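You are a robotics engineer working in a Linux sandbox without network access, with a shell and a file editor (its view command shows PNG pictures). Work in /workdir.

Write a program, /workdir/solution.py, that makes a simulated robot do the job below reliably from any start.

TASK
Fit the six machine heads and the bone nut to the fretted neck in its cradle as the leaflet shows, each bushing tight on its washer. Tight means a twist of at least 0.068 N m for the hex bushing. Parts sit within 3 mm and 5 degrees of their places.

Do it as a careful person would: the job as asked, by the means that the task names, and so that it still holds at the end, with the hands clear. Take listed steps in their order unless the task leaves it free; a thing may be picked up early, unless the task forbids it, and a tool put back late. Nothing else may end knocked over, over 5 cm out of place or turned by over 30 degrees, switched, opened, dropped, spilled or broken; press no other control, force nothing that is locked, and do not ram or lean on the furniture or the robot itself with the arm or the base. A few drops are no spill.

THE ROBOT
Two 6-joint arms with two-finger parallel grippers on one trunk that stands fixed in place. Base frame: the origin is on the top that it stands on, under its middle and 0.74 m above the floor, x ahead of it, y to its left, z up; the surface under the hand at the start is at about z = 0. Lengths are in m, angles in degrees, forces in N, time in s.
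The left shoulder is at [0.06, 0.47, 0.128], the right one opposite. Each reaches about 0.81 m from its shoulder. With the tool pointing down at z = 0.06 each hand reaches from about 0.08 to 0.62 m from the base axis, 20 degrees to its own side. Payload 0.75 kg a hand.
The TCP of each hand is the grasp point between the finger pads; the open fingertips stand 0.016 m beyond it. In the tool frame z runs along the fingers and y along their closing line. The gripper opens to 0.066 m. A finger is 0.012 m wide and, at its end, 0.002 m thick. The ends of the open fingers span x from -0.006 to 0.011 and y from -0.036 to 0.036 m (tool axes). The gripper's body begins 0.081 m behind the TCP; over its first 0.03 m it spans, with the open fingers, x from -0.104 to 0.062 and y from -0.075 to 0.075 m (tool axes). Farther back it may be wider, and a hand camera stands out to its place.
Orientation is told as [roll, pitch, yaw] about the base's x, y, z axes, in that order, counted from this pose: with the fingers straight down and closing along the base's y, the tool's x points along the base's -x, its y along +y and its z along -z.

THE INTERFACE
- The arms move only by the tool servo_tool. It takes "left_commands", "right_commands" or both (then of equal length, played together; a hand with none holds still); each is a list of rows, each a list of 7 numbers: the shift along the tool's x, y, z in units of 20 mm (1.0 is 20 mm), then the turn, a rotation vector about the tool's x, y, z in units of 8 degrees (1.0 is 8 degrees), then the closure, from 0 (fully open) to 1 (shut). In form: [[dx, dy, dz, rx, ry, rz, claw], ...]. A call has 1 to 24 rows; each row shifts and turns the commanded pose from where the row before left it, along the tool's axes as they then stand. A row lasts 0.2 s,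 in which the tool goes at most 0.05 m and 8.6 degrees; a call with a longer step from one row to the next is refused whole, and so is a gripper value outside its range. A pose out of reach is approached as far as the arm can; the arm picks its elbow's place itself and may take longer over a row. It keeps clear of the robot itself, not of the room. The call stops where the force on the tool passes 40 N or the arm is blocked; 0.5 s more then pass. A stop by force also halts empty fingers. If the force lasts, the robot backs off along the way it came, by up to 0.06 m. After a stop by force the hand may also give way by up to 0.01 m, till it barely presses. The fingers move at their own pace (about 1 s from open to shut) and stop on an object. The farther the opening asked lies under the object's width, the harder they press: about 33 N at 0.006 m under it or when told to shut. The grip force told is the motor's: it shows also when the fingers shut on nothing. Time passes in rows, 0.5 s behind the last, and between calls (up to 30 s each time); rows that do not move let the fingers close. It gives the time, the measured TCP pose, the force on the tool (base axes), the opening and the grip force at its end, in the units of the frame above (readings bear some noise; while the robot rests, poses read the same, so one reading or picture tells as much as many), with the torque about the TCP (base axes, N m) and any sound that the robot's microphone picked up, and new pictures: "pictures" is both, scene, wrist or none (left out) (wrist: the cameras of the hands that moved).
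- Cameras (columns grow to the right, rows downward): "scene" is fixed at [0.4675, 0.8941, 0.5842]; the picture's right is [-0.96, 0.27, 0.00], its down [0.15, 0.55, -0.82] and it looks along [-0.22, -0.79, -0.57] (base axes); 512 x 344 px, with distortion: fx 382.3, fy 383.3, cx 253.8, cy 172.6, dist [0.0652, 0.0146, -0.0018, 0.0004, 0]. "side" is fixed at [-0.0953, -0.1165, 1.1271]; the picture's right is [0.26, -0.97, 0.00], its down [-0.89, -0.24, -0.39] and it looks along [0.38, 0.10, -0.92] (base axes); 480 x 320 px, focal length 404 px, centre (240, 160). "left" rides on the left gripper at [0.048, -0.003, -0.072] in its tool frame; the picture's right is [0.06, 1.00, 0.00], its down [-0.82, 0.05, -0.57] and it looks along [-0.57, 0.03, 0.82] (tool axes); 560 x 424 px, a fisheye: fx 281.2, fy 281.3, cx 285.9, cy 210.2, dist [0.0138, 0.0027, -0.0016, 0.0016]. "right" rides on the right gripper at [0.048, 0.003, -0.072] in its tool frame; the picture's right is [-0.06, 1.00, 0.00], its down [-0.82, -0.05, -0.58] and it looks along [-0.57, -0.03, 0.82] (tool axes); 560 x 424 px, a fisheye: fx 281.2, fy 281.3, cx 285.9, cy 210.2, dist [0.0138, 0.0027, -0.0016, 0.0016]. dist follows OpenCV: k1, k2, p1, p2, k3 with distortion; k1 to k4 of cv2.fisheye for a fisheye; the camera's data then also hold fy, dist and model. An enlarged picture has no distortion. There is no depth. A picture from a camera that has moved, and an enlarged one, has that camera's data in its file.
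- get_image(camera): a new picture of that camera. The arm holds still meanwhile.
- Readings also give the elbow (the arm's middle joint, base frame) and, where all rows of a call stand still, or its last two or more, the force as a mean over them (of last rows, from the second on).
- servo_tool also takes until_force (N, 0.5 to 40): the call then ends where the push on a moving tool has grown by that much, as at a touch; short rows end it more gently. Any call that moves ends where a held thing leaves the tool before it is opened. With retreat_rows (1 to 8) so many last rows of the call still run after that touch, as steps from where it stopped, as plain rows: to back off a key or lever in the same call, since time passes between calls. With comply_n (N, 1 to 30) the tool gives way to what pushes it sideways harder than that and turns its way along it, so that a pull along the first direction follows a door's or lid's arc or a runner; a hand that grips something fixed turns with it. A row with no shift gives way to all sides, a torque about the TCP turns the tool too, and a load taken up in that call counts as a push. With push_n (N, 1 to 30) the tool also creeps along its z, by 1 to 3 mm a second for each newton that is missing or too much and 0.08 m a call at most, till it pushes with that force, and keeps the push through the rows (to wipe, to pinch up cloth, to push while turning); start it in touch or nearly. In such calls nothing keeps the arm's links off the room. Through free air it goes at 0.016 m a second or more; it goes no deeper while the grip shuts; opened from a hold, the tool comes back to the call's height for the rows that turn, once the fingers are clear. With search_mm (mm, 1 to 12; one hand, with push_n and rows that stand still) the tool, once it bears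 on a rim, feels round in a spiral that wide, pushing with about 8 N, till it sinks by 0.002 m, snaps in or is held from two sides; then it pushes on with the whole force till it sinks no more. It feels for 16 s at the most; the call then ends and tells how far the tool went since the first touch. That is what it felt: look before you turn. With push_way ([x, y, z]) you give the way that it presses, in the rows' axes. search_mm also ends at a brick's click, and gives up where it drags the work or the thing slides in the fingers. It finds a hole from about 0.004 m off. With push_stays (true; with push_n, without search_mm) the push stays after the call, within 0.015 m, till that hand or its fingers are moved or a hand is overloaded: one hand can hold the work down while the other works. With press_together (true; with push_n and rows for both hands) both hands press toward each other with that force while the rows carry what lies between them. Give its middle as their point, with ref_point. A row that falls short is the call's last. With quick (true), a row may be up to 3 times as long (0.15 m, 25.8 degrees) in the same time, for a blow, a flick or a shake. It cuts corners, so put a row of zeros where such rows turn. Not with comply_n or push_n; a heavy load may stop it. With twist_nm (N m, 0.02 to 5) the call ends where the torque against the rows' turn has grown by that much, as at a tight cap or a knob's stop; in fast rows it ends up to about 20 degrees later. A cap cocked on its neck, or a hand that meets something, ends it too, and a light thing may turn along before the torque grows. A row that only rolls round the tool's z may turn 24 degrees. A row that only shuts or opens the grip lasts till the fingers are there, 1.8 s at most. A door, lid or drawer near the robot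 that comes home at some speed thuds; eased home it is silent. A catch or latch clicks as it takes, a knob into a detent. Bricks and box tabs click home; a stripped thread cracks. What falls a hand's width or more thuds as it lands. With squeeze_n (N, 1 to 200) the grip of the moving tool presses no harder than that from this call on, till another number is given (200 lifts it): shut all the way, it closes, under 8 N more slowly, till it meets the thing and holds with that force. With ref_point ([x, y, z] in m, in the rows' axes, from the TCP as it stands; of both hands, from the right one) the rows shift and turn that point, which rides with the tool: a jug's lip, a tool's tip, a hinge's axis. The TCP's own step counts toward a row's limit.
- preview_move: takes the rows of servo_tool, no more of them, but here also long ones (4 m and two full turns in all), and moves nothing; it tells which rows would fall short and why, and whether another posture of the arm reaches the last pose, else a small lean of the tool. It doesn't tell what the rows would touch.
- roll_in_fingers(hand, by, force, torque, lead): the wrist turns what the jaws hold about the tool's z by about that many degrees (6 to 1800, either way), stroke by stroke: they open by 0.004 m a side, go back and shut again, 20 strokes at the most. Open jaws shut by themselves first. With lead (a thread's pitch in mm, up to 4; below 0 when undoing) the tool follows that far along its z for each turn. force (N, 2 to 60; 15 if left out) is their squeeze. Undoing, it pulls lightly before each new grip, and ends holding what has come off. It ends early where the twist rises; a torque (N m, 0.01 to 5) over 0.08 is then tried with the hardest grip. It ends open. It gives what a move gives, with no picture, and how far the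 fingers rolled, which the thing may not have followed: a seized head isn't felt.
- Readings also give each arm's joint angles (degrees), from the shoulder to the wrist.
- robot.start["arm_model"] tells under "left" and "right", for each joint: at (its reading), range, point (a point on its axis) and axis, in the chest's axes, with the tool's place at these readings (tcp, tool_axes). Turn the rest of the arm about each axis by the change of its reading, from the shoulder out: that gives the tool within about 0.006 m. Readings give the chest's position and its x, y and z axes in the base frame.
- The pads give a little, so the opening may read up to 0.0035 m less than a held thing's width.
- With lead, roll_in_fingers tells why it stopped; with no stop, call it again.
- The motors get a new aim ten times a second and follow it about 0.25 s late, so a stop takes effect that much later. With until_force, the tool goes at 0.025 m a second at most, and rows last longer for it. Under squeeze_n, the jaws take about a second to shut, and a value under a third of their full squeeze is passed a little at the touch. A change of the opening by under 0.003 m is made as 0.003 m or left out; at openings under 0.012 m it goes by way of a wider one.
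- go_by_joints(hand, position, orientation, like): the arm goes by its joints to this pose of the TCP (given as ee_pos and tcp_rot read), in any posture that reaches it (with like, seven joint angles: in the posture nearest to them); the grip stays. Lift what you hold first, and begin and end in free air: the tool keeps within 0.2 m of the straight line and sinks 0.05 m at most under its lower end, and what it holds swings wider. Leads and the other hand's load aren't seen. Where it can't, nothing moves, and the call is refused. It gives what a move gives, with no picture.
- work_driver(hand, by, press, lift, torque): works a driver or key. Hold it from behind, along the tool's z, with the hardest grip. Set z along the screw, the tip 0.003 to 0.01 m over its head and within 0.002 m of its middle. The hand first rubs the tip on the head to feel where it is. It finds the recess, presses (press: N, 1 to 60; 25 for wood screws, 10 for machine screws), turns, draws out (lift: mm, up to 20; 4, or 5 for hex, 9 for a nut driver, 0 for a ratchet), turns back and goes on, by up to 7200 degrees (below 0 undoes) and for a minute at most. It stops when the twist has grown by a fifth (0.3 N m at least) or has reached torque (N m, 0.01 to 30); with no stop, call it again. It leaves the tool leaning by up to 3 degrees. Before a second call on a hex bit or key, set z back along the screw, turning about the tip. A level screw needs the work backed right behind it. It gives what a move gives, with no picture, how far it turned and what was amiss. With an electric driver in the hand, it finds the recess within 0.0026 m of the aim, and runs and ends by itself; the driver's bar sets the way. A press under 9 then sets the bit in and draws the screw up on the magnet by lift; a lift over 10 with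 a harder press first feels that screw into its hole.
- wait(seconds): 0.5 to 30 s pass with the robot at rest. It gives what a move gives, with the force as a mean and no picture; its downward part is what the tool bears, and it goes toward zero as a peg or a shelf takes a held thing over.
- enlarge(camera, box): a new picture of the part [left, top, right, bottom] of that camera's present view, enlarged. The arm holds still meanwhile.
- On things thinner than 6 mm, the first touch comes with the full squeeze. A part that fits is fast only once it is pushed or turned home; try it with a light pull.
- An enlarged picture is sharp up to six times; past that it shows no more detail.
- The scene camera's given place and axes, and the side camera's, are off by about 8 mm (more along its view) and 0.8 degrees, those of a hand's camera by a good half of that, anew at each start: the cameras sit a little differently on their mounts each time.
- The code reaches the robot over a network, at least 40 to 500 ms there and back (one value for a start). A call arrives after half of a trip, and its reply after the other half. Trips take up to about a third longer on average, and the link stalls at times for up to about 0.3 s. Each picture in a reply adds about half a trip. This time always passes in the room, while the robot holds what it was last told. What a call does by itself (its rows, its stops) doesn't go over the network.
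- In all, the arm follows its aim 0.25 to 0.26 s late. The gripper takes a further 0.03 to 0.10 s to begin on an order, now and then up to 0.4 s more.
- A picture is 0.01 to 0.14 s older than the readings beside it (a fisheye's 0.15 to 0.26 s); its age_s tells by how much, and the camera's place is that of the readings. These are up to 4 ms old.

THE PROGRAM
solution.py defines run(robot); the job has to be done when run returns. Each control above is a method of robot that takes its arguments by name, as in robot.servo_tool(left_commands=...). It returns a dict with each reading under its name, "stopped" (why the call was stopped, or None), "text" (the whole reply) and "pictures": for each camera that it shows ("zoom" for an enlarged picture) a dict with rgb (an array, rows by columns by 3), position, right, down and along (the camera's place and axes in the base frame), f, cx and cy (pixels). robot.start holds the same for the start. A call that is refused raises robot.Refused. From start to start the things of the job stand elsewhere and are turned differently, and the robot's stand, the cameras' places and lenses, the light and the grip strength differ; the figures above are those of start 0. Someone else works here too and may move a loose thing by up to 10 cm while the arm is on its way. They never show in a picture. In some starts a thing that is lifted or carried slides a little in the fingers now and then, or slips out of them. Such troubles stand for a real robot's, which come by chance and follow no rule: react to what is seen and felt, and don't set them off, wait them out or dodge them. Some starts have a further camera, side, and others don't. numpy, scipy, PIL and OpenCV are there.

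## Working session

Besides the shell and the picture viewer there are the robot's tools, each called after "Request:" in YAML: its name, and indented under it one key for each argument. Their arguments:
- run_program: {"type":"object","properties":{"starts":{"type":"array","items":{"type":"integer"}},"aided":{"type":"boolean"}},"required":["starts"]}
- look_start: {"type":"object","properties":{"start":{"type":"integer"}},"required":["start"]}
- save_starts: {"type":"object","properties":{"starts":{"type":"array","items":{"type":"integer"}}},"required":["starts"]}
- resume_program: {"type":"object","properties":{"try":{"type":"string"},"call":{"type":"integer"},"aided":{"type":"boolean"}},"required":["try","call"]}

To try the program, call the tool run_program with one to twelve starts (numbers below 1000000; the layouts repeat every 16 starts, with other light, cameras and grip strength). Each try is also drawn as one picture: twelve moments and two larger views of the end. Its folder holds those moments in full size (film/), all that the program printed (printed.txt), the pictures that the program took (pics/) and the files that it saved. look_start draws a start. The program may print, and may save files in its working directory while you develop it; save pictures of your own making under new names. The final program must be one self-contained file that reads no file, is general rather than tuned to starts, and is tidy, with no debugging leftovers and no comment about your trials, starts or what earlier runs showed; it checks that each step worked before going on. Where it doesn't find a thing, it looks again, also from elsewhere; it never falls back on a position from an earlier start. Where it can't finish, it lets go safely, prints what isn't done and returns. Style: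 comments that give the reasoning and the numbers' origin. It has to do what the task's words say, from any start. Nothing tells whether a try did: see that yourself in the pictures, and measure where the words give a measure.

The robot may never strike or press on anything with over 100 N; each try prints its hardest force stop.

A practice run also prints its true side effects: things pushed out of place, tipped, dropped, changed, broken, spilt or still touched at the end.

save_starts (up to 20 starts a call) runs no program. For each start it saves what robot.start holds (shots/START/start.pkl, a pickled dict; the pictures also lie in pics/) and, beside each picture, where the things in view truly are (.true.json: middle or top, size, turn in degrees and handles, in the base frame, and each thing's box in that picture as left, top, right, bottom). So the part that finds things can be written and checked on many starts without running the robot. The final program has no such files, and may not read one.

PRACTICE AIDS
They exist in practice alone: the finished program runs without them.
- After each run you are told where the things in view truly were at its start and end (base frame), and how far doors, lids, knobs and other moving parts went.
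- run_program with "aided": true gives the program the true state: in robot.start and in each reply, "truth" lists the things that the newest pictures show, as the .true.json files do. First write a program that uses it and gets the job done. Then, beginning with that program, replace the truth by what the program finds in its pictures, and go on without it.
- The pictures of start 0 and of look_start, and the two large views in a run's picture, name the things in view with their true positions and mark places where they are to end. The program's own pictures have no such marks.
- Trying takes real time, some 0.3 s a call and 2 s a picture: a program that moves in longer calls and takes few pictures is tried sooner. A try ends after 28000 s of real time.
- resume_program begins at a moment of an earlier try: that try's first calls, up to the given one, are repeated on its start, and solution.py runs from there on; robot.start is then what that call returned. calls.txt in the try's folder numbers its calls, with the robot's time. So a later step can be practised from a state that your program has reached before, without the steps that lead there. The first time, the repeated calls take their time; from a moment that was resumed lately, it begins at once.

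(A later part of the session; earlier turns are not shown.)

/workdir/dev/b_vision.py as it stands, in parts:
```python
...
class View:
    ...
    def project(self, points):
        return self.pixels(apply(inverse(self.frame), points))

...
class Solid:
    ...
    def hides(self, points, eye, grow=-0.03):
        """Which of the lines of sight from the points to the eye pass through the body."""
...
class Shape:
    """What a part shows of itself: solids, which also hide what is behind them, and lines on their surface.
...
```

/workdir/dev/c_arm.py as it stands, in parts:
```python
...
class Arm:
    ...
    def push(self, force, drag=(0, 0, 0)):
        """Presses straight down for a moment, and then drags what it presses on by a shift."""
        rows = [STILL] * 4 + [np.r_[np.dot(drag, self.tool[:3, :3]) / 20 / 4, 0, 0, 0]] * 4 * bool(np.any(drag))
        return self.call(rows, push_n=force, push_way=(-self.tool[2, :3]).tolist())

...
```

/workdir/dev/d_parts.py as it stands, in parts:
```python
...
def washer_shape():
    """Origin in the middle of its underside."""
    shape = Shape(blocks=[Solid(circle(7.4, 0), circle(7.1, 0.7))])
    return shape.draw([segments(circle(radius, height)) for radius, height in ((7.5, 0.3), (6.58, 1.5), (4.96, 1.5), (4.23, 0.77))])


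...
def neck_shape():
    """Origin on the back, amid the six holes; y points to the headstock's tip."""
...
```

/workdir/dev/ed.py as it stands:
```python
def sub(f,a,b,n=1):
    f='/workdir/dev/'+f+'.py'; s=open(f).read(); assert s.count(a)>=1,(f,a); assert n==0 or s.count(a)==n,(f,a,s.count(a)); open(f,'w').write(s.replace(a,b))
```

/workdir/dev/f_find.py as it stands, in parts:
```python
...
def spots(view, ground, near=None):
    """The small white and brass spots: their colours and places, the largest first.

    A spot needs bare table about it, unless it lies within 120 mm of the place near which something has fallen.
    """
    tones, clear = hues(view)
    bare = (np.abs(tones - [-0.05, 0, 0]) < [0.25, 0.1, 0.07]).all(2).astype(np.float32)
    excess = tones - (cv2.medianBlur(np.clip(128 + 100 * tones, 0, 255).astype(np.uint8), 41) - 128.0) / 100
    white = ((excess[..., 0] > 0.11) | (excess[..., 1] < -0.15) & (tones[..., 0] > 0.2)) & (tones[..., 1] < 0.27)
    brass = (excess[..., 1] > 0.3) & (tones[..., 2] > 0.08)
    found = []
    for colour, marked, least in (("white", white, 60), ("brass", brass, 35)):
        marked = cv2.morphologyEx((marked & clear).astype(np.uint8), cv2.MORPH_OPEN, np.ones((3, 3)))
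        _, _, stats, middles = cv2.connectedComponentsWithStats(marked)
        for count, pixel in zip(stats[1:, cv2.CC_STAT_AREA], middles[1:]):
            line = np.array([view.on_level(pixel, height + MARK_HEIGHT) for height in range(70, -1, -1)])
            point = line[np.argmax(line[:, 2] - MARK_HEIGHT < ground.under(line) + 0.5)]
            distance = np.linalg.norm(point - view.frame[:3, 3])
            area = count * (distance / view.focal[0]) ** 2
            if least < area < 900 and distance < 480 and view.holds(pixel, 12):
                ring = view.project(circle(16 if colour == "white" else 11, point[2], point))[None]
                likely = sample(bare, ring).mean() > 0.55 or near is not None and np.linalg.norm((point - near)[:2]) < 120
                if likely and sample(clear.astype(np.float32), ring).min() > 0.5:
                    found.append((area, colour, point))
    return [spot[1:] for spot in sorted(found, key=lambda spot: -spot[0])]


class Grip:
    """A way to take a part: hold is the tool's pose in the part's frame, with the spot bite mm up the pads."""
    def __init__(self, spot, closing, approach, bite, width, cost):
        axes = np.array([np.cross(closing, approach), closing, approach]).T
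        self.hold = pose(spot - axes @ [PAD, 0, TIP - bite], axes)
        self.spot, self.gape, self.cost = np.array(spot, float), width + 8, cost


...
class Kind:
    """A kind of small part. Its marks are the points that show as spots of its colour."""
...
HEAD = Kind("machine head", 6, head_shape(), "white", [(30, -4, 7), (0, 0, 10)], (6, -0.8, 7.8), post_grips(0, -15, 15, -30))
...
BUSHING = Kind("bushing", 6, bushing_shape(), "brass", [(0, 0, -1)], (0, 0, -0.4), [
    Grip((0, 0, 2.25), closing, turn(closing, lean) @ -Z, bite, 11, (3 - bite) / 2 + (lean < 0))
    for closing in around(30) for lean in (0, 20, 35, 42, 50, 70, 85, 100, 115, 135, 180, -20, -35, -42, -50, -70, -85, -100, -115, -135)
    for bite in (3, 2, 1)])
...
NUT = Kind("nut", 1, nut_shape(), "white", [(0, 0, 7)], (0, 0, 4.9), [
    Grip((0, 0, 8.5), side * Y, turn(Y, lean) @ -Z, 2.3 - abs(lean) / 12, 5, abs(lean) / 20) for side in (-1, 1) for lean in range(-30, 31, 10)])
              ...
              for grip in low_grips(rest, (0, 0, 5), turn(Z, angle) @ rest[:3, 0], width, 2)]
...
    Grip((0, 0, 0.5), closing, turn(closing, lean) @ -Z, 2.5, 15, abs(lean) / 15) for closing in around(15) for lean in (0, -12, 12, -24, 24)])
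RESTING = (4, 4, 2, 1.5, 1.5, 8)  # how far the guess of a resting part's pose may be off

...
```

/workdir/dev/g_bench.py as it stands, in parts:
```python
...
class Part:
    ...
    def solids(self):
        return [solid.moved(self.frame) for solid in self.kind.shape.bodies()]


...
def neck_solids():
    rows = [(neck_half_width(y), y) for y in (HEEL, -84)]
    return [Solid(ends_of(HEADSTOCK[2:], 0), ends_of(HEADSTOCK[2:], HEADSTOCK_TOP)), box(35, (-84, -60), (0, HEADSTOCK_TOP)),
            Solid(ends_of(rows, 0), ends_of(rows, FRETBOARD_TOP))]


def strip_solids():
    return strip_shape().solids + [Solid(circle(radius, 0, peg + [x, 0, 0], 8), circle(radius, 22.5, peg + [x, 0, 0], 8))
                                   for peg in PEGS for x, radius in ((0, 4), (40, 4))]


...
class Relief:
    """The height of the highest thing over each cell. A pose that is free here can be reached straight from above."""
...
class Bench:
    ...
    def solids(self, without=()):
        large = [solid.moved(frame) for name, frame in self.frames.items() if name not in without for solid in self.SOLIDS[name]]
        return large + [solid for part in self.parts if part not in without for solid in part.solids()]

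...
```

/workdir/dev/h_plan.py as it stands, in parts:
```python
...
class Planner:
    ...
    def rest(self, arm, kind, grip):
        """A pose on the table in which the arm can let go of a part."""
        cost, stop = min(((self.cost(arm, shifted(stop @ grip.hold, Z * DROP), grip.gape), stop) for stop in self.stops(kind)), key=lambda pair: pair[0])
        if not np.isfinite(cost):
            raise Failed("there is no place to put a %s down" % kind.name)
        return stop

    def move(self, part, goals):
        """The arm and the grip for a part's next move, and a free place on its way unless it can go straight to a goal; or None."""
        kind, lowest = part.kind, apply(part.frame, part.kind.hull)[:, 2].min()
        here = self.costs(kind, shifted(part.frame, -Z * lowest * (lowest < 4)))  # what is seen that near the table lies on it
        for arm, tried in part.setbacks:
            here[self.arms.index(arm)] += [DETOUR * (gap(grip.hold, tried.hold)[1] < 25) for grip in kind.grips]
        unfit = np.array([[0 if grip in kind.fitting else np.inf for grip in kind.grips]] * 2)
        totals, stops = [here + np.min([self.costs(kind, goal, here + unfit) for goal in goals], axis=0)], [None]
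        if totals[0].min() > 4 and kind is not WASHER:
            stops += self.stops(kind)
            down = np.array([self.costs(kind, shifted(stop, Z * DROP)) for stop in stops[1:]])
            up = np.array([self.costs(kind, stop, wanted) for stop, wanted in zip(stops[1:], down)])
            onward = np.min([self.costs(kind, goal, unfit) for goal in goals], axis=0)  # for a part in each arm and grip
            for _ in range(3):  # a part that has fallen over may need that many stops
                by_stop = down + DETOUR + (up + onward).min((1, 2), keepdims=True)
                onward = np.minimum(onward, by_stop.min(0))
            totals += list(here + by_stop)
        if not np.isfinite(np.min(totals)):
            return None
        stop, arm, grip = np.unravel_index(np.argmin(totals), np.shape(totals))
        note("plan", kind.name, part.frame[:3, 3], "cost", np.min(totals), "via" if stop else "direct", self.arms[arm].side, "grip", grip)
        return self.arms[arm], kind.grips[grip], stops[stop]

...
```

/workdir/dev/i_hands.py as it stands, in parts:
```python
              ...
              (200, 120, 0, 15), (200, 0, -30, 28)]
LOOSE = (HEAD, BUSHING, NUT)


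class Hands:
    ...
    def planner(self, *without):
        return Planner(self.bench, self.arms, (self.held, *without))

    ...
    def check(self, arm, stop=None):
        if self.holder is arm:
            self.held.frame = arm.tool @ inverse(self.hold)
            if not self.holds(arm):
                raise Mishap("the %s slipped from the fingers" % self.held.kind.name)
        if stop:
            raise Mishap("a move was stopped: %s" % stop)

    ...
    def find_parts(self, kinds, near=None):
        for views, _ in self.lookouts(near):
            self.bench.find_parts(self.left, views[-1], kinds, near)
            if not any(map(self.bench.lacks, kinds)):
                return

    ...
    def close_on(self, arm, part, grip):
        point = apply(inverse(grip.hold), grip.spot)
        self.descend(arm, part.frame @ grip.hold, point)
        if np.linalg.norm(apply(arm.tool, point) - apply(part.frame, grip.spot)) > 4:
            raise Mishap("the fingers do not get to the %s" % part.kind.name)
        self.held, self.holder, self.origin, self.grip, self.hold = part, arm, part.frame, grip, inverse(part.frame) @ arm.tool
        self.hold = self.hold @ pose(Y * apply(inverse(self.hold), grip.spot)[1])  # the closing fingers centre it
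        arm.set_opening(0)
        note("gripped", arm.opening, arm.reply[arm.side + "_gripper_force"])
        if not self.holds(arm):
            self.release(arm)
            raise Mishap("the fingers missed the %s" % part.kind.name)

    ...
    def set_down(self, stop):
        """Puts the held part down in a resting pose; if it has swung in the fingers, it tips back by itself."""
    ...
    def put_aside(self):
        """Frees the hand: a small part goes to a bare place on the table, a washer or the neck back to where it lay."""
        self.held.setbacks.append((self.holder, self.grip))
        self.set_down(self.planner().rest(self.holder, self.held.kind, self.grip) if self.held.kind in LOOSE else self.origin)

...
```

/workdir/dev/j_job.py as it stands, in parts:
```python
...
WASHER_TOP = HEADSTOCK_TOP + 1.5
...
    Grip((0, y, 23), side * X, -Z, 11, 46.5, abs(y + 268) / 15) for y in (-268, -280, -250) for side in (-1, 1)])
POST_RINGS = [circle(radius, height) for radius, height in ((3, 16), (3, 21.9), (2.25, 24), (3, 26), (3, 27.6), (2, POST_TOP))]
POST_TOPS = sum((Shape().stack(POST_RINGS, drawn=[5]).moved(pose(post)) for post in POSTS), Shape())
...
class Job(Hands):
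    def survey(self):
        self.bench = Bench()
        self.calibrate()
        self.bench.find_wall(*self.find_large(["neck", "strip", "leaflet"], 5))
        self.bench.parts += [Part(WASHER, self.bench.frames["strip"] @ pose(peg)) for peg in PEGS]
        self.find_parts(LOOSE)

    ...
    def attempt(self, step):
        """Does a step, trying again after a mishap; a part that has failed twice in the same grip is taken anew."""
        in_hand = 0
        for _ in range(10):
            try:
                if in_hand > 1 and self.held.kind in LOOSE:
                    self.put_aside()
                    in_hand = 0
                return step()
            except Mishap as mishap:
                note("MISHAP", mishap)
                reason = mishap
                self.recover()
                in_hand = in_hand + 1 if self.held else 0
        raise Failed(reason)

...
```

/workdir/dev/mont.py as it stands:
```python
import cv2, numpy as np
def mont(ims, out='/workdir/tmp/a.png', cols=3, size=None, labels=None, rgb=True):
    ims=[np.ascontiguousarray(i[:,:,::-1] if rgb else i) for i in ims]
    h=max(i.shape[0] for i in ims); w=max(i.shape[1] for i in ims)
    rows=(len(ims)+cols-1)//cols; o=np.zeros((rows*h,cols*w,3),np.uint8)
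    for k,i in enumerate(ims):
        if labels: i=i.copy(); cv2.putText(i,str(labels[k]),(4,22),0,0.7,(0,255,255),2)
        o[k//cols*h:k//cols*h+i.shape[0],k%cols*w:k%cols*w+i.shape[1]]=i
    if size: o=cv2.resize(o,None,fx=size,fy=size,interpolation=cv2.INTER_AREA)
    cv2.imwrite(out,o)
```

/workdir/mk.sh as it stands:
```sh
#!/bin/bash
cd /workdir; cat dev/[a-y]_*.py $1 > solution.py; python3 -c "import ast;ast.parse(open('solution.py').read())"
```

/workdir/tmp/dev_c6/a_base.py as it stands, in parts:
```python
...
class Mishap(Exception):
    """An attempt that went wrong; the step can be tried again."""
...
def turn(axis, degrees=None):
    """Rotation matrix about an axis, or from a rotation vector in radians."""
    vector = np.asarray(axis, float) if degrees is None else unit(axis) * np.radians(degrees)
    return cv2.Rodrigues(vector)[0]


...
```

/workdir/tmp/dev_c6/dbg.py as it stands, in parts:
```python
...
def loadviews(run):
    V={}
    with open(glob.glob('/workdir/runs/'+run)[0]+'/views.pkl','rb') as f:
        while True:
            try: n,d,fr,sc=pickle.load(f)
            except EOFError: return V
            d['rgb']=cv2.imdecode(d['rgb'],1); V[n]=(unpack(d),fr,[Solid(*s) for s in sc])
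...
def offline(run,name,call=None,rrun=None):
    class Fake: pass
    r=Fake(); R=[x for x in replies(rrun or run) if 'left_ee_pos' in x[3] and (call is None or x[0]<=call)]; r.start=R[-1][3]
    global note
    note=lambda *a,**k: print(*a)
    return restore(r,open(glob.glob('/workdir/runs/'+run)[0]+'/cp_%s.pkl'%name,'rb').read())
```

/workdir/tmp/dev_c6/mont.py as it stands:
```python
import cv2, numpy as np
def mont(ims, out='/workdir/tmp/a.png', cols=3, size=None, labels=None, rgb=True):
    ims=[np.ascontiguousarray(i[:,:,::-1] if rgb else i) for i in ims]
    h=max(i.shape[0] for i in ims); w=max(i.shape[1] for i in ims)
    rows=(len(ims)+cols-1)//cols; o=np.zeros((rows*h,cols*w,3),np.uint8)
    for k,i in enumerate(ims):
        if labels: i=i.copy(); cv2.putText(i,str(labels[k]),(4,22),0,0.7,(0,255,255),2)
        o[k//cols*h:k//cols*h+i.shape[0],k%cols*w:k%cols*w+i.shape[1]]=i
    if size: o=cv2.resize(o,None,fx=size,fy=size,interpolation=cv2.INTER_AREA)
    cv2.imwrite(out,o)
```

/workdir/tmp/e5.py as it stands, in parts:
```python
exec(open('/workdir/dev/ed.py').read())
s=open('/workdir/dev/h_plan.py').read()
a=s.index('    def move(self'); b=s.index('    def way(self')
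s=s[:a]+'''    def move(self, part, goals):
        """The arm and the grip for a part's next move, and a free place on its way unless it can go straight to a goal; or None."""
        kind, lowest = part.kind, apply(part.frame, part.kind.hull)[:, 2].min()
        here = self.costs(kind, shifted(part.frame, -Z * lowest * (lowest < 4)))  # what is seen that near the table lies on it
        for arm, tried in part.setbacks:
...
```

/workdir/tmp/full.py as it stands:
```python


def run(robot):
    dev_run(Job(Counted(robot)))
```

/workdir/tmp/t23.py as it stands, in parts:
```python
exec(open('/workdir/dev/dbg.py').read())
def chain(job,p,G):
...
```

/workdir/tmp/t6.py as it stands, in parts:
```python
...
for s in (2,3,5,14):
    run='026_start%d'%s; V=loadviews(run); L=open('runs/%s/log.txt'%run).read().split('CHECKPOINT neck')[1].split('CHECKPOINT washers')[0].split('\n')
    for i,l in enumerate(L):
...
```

```bash
cd /workdir && for s in 33 40 43 44; do echo == $s; sed -n '/CHECKPOINT 0/,$p' runs/031_start$s/log.txt | grep "PINCH\|CARRIED\|FOUND\|WASHERS\|MISHAP\|STOPPED\|spot\|SOUND\|large" | cut -c1-170; done; grep -c " spot " runs/031_start40/log.txt; grep "CHECKPOINT 0" runs/031*/log.txt
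```

```text
== 33
[92 177] large strip 0.88 1.00 [469.08 269.83  -0.78] -0.02 [(270, 1.0)]
[105 183] WASHERS 5
[114 205] spot white [168.77 509.67   6.  ] washer 0.10 76 [165.79 512.09  -0.27] 1.00 #66
[122 223] spot white [-145.18  391.86    6.  ] washer 0.16 36 [-147.22  394.51   -0.48] 1.00 #70
[146 274] large strip 0.89 1.00 [469.06 269.98  -0.98] -0.08 [(270, 1.0)]
[168 301] spot white [167.74 508.03   6.  ] washer 0.28 24 [162.63 513.46   1.92] -1.00 #99
[177 321] spot white [-47.19  63.78   6.  ] washer 0.12 40 [-51.86  55.05   0.17] 1.00 #104
[192 350] spot white [694.77 514.62   6.  ] washer 0.14 112 [696.49 514.69  -0.22] 1.00 #112
[192 350] FOUND [449.68 218.65  15.6 ] 1.00
== 40
[104 196] large strip 0.90 0.99 [472.1  378.12  -2.05] 0.30 [(378, 0.99)]
[117 201] WASHERS 5
[122 212] spot white [358.91 590.58   6.  ] washer 0.24 15 [358.68 594.1    0.72] -1.00 #72
[123 212] spot white [463.28 591.63   6.  ] washer 0.14 15 [465.69 595.89   0.65] -1.00 #73
[124 212] spot white [417.37 597.13   6.  ] washer 0.05 20 [422.34 597.94   0.52] -1.00 #74
[127 220] spot white [449.16 431.35  24.  ] washer 0.96 153 [452.46 428.83  15.05] 1.00 #76
[128 220] spot white [449.32 398.91  24.  ] washer 0.92 171 [452.76 394.89  15.56] 1.00 #77
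[131 226] spot white [449.24 395.19  26.  ] washer 0.92 143 [452.76 395.68  16.35] 1.00 #79
[132 226] spot white [337.15 238.67  20.  ] washer 0.44 24 [341.2  237.11  15.56] -1.00 #80
[133 226] spot white [449.24 427.74  26.  ] washer 0.90 139 [452.93 429.56  16.4 ] 1.00 #81
[134 226] spot white [449.   362.16  27.  ] washer 0.90 136 [453.16 361.8   17.21] 1.00 #82
[137 231] spot white [145.88 535.65   6.  ] washer 0.24 46 [144.8  542.3   -0.34] 1.00 #84
[145 248] spot white [454.94 362.03  27.  ] washer 0.97 109 [453.66 361.69  16.06] 1.00 #88
[146 248] spot white [454.79 394.57  26.  ] washer 0.98 109 [453.47 395.58  15.84] 1.00 #89
[147 248] spot white [454.21 427.57  26.  ] washer 0.98 100 [453.48 429.45  16.42] 1.00 #90
[152 257] spot white [337.78 239.94  20.  ] washer 0.19 45 [341.31 235.32  13.97] 1.00 #93
[157 266] spot white [333.24 234.68  20.  ] washer 0.21 103 [338.98 236.54  13.66] 1.00 #96
[171 297] large strip 0.90 0.98 [472.01 378.16  -2.13] 0.29 [(378, 0.98)]
[187 309] spot white [225.6   92.35   6.  ] washer 0.08 25 [226.65  85.88  -0.19] 1.00 #117
[190 313] spot white [410.26 592.23   6.  ] washer 0.02 30 [409.58 599.5    1.53] -1.00 #119
[191 313] spot white [461.77 597.68   6.  ] washer 0.32 82 [466.76 615.12   0.82] 1.00 #120
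[196 325] spot white [151.79 543.46   6.  ] washer 0.16 39 [148.92 551.92   0.17] 1.00 #123
[197 325] spot white [449.51 362.35  26.  ] washer 0.91 134 [452.72 362.    15.88] 1.00 #124
[198 325] spot white [449.19 394.8   26.  ] washer 0.90 139 [452.56 395.91  16.07] 1.00 #125
[199 325] spot white [449.17 427.84  26.  ] washer 0.87 142 [452.3  429.72  16.96] 1.00 #126
[206 338] spot white [455.   361.21  26.  ] washer 0.98 107 [453.65 361.95  16.42] 1.00 #130
[207 338] spot white [454.69 426.9   26.  ] washer 0.94 103 [453.59 429.45  17.56] 1.00 #131
[208 338] spot white [454.67 394.04  26.  ] washer 0.97 103 [453.41 395.8   15.79] 1.00 #132
[211 343] spot white [453.59 357.28  24.  ] washer 0.94 80 [453.57 361.28  15.79] 1.00 #134
[212 343] spot white [453.42 324.07  27.  ] washer 0.93 96 [453.82 326.62  17.63] 1.00 #135
[215 348] spot white [-43.54 613.11   6.  ] washer 0.37 18 [-50.88 615.82  -0.24] 1.00 #137
[227 374] FOUND [453.23 326.66  14.43] 1.00
== 43
[99 186] large strip 0.89 1.00 [459.16 230.21  -1.2 ] 8.39 [(230, 1.0)]
[112 191] WASHERS 5
[120 215] spot white [ 28.48 588.38   6.  ] washer 0.13 87 [ 20.23 591.04  -0.41] 1.00 #69
[123 221] spot white [180.38 509.     6.  ] washer 0.10 75 [178.59 510.98  -0.23] 1.00 #71
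[126 225] spot white [177.49 514.23   6.  ] washer 0.32 33 [172.27 513.16   1.82] -1.00 #73
[131 234] spot white [-41.02  70.22   6.  ] washer 0.08 96 [-42.87  68.92  -0.59] 1.00 #76
[138 250] spot white [703.8  514.61   6.  ] washer 0.15 110 [706.32 514.34  -0.64] 1.00 #80
[154 280] large strip 0.89 0.99 [459.04 230.63  -0.91] 8.36 [(231, 0.99)]
[172 298] spot white [178.37 508.87   6.  ] washer 0.10 89 [177.62 511.97  -0.4 ] 1.00 #103
[175 302] spot white [177.91 514.85   6.  ] washer 0.19 32 [175.21 513.08   1.56] -1.00 #105
[184 322] spot white [-38.42  57.86   6.  ] washer 0.11 43 [-42.65  56.26  -0.27] 1.00 #110
[187 327] spot white [702.87 514.14   6.  ] washer 0.21 111 [706.82 516.4    0.29] 1.00 #112
[198 344] spot white [336.6  124.54  20.  ] washer 0.14 118 [341.89 127.81  13.63] 1.00 #118
[198 344] FOUND [447.81 176.24  15.59] 1.00
== 44
[99 208] large strip 0.90 0.98 [477.18 269.58  -0.17] 0.08 [(270, 0.98)]
[112 214] WASHERS 5
[117 231] spot white [268.01 367.51   6.  ] washer 0.90 165 [268.71 365.24   2.23] 1.00 #73
[117 231] FOUND [268.71 365.24   2.23] 1.00
[125 246] PINCH 3 0 [ 0.54 -0.44 -0.19] [ 0.87 -0.63 -0.19] 13.00 [-3.8  1.9 10.5] None
[130 254] CARRIED 13.00 [-4.04  3.11 15.26]
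[145 276] PINCH 6 0 [ 0.31  0.6  -0.2 ] [ 2.63 -0.63 -0.32] 13.00 [-1.5  0.1  8.2] None
[150 284] CARRIED 13.00 [-3.98  2.6  16.13]
[166 307] PINCH 1.50 0 [-0.18  0.21  0.48] [-0.17  0.11  0.38] 13.00 [0.  0.2 5.5] None
[167 308] STOPPED servo_tool stopped in row 3 (left hand): the held thing left the tool; the commanded pose is now the measured one
[167 308] MISHAP the washer slipped from the fingers
[176 320] STOPPED servo_tool stopped in row 1 (left hand): the force on the tool passed its limit at 40 N (the readings are from after the stop); the commanded pose is no
[176 320] PINCH 10 0 [ 1.55 -0.46 -1.41] [ 1.05 -2.41 -1.22] 13.00 [-0.7  0.3 -1.6] stopped in row 1 (left hand): the force on the tool passed its limit at 40 N (the read
[181 328] CARRIED 13.00 [-4.81  2.79 16.19]
[197 352] PINCH 3 12 [-0.61  0.03  0.48] [ 2.   -2.37  1.41] 11.80 [-1.5  0.1  5.7] None
[200 358] STOPPED servo_tool stopped in row 7 (left hand): the held thing left the tool; the commanded pose is now the measured one
[200 358] MISHAP the washer slipped from the fingers
[210 374] PINCH 6 12 [ 2.83 -2.38 -1.27] [  2.64  -3.07 -17.41] 0.00 [0.2 0.1 3. ] None
[221 390] PINCH 3 0 [ 2.4  -2.33  1.1 ] [ 3.3  -3.06 -4.41] 0.00 [ 0.  -0.8  3. ] None
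[231 406] PINCH 6 0 [ 2.2  -3.07 -2.3 ] [  1.6   -2.57 -18.27] 0.00 [-1.   0.2  2.4] None
49
runs/031_start33/log.txt:[72 139] CHECKPOINT 0
runs/031_start40/log.txt:[86 164] CHECKPOINT 0
runs/031_start43/log.txt:[79 152] CHECKPOINT 0
runs/031_start44/log.txt:[80 173] CHECKPOINT 0
```

```bash
cd /workdir && cat > tmp/t25.py <<'E'
exec(open('/workdir/dev/dbg.py').read())
ims=[]
for run,p in (('031_start33',(291,307,1)),('031_start40',(375,335,1)),('031_start43',(256,390,1)),('031_start44',(268,365,1))):
    V=loadviews(run); L=open('runs/%s/log.txt'%run).read()
    L=L[L.index('WASHERS'):]
    ns=[int(l.split('#')[1]) for l in L.split('\n') if 'lookout' in l][:6]
    row=[]
    for n in ns:
        v=V[n][0]; px=v.project(np.array(p,float))
        im=cv2.getRectSubPix(v.rgb,(60,60),tuple(map(float,px))); row.append(cv2.resize(im,(240,240),interpolation=cv2.INTER_CUBIC))
    row+= [np.zeros_like(row[0])]*(6-len(row)); ims.append(np.hstack(row)); print(run,ns)
cv2.imwrite('tmp/a.png',np.vstack(ims)[:,:,::-1])
E
python3 tmp/t25.py
```

```text
031_start33 [62, 63, 64, 65, 67, 68]
031_start40 [70, 71, 75, 78, 83, 85]
031_start43 [66, 67, 68, 70, 72, 74]
031_start44 [71, 72]
```

View /workdir/tmp/a.png

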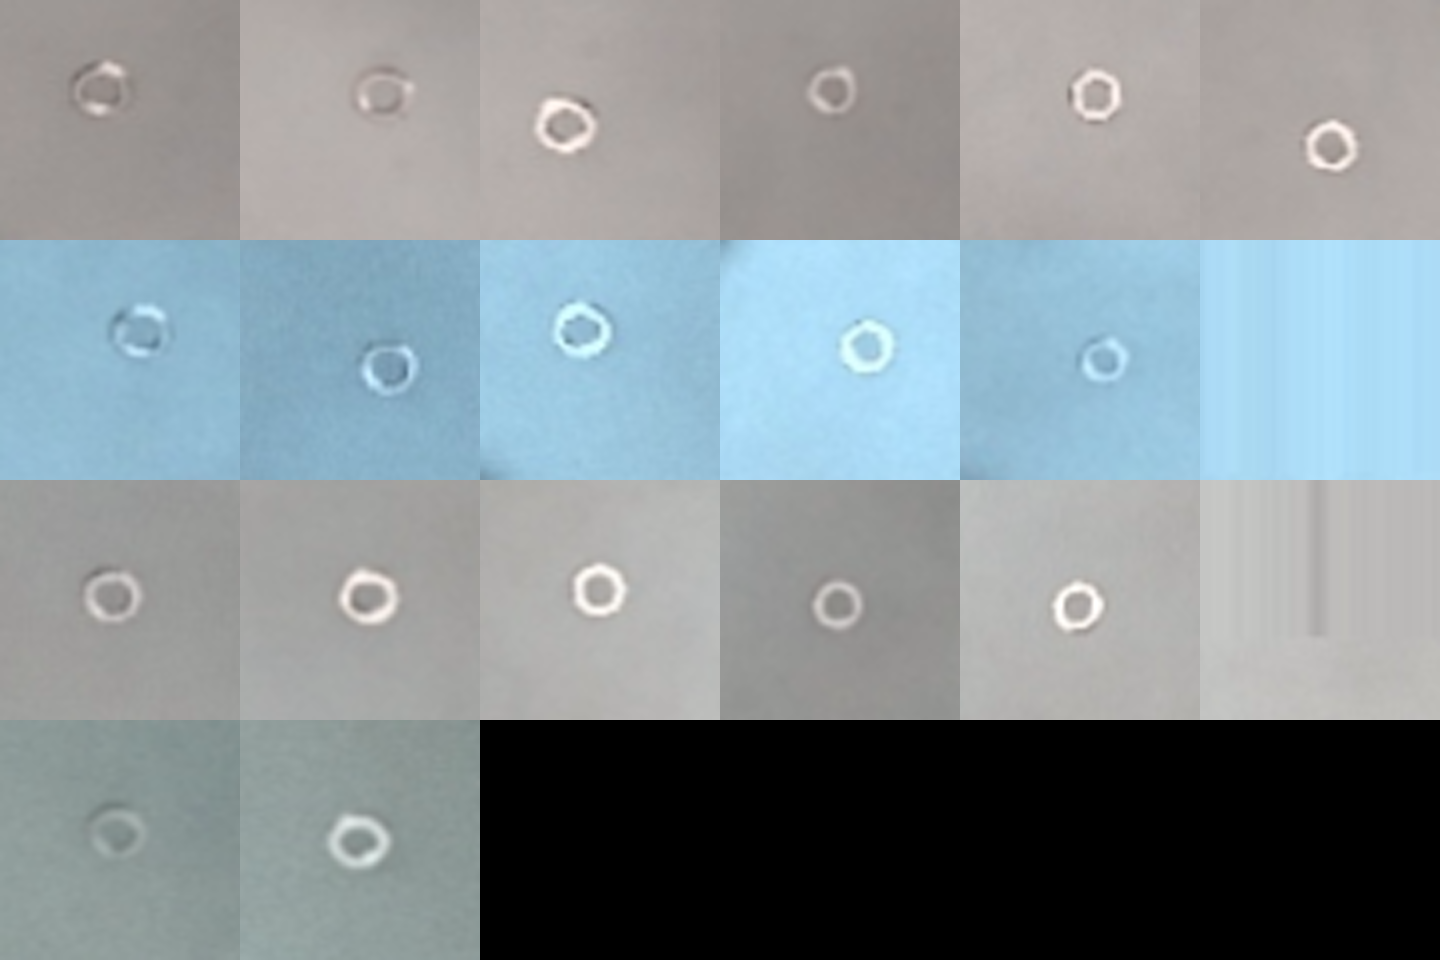

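```bash
cd /workdir && cat > tmp/e6.py <<'E'
exec(open('/workdir/dev/ed.py').read())
sub('f_find','''    """The small white and brass spots: their colours''','''    """The small white, brass and steel spots: their colours''')
sub('f_find','''    found = []
    for colour, marked, least in (("white", white, 60), ("brass", brass, 35)):
''','''    steel = cv2.morphologyEx((excess[..., 0] > 0.07).astype(np.uint8), cv2.MORPH_CLOSE, np.ones((9, 9))) > 0  # fills a thin ring
    found = []
    for colour, marked, least, most in (("white", white, 60, 900), ("brass", brass, 35, 900), ("steel", steel, 90, 400)):
''')
sub('f_find','if least < area < 900 and','if least < area < most and')
sub('f_find','''WASHER = Kind("washer", 6, washer_shape(), "white", [(0, 0, 1)], (0, 0, 0.7), [
    Grip((0, 0, 0.5), closing, turn(closing, lean) @ -Z, 2.5, 15, abs(lean) / 15) for closing in around(15) for lean in (0, -12, 12, -24, 24)])
''','''# A washer is taken by its rim. Off its peg there is no room under it, so the fingertips stop over it and feel their way down.
WASHER = Kind("washer", 6, washer_shape(), "steel", [(0, 0, 1)], (0, 0, 0.7), [
    Grip((0, 0, 0.5), closing, turn(closing, lean) @ -Z, bite, 15, abs(lean) / 15 + 6 * (bite < 0))
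    for closing in around(15) for lean, bite in ((0, 2.5), (-12, 2.5), (12, 2.5), (-24, 2.5), (24, 2.5), (0, -2))])
''')
sub('f_find','self.spot, self.gape, self.cost = np.array(spot, float), width + 8, cost','self.spot, self.bite, self.gape, self.cost = np.array(spot, float), bite, width + 8, cost')
sub('h_plan',' and kind is not WASHER:',':')
sub('i_hands','''            raise Mishap("the fingers do not get to the %s" % part.kind.name)
''','''            raise Mishap("the fingers do not get to the %s" % part.kind.name)
        for claw in (arm.claw, 1.0) if grip.bite < 0 else ():  # the fingertips come down on what it lies on, and shut along that
            arm.claw = claw
            self.check(arm, arm.push(4))
''')
sub('i_hands','''        """Frees the hand: a small part goes to a bare place on the table, a washer or the neck back to where it lay."""''','''        """Frees the hand: a small part goes to a bare place on the table, the neck back to where it lay."""''')
sub('i_hands','''self.set_down(self.planner().rest(self.holder, self.held.kind, self.grip) if self.held.kind in LOOSE else self.origin)''','''self.set_down(self.origin if self.held.kind is NECK else self.planner().rest(self.holder, self.held.kind, self.grip))''')
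sub('j_job','if in_hand > 1 and self.held.kind in LOOSE:','if in_hand > 1 and self.held.kind is not NECK:')
sub('j_job','''NECK = Kind("neck", 1, Shape(neck_solids()) + neck_shape(), None, [(0, 0, 0)], (0, -260, 14), [
    Grip((0, y, 23), side * X, -Z, 11, 46.5, abs(y + 268) / 15) for y in (-268, -280, -250) for side in (-1, 1)])
''','')
sub('g_bench','''def strip_solids():''','''# The neck is taken by its sides, where it balances.
NECK = Kind("neck", 1, Shape(neck_solids()) + neck_shape(), None, [(0, 0, 0)], (0, -260, 14), [
    Grip((0, y, 23), side * X, -Z, 11, 46.5, abs(y + 268) / 15) for y in (-268, -280, -250) for side in (-1, 1)])


def strip_solids():''')
sub('i_hands','LOOSE = (HEAD, BUSHING, NUT)\n','')
sub('j_job','self.find_parts(LOOSE)','self.find_parts([HEAD, BUSHING, NUT])')
E
python3 tmp/e6.py
cat > tmp/t26.py <<'E'
exec(open('/workdir/dev/dbg.py').read())
for run,p in (('031_start33',(291,307,1)),('031_start40',(375,335,1)),('031_start43',(256,390,1)),('031_start44',(268,365,1))):
    job=offline(run,'1'); V=loadviews(run); L=open('runs/%s/log.txt'%run).read(); b=job.bench
    L=L[L.index('WASHERS'):]
    ns=[int(l.split('#')[1]) for l in L.split('\n') if 'lookout' in l][:12]
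    out=[]
    for n in ns:
        v=V[n][0]; eye=v.frame[:3,3]
        S=[pt for c,pt in spots(v,Relief(b.solids([*b.parts,"leaflet","wall"]),margin=0),np.array([330,330,70.])) if c=='steel' and not any(s.hides(pt[None],eye,grow=3)[0] for s in b.solids([q for q in b.parts if q.kind is not WASHER or q.frame[2,3]>8] and []))]
        out.append('%d/%d'%(sum(np.linalg.norm((pt-p)[:2])<20 for pt in S),len(S)))
    print(run,out)
E
python3 tmp/t26.py
```

```text
031_start33 ['0/0', '0/0', '1/1', '1/3', '1/3', '1/3', '1/1', '1/6', '0/0', '1/6', '0/0', '1/2']
031_start40 ['0/0', '1/2', '1/1', '1/1', '1/2', '0/0', '0/0', '0/1', '0/0', '0/3', '0/0', '0/2']
031_start43 ['1/1', '1/1', '1/4', '1/3', '1/5', '0/2', '0/1', '1/4', '0/1', '0/1', '0/0', '0/2']
031_start44 ['0/0', '1/1']
```

```bash
cd /workdir && ./mk.sh tmp/full.py && cat > tmp/undefined.py <<'E'
import ast,sys,builtins,symtable
src=open(sys.argv[1] if len(sys.argv)>1 else 'solution.py').read()
top=symtable.symtable(src,'s','exec'); G={s.get_name() for s in top.get_symbols() if s.is_assigned() or s.is_imported() or s.is_namespace()}
used=set()
def walk(t):
    for s in t.get_symbols():
        if s.is_referenced() and (s.is_global() or t is top):
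            used.add(s.get_name())
            if s.get_name() not in G and not hasattr(builtins,s.get_name()): print('undefined',s.get_name(),'in',t.get_name())
        if t.get_type()=='function' and s.is_local() and s.is_assigned() and not s.is_referenced() and s.get_name() not in ('_',) and not any(s.get_name() in c.get_identifiers() for c in t.get_children()): print('unused local',s.get_name(),'in',t.get_name())
    for c in t.get_children(): walk(c)
walk(top); print('unused',G-used)
tree=ast.parse(src); attrs={n.attr for n in ast.walk(tree) if isinstance(n,ast.Attribute) and isinstance(n.ctx,ast.Load)}
defs={n.name for c in ast.walk(tree) if isinstance(c,ast.ClassDef) for n in c.body if isinstance(n,ast.FunctionDef)}|{n.attr for n in ast.walk(tree) if isinstance(n,ast.Attribute) and isinstance(n.ctx,ast.Store)}
print('unused members',{d for d in defs-attrs if not d.startswith('__')})
own={n.attr for n in ast.walk(tree) if isinstance(n,ast.Attribute) and isinstance(n.value,ast.Name) and n.value.id in ('self','arm','part','bench','kind','grip','planner','view','job')}
print('unknown members',own-defs)
E
python3 tmp/undefined.py
```

```text
unused local steps in oblong
unused local here in rates
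unused local stage in fit
unused local outline in finger_solids
unused local xs in outline
unused local ys in outline
unused local side in fretboard_shape
unused local d in fretboard_shape
unused local x in nut_shape
unused local d in nut_shape
unused local own in unpack
unused local nest in misses
unused local offsets in misses
unused local eyes in misses
unused local frame in find_large
unused local tried in move
unused local unfit in move
unused local relief in free_looks
unused local swing in lookouts
unused local spot in swung
unused local planner in fitness
unused local sound in fitness
unused {'low_grips', 'run', 'restore', 'STEEL', 'time'}
unused members {'spread', 'sights'}
unknown members {'__dict__', 'SOLIDS', 'SHAPES'}
```

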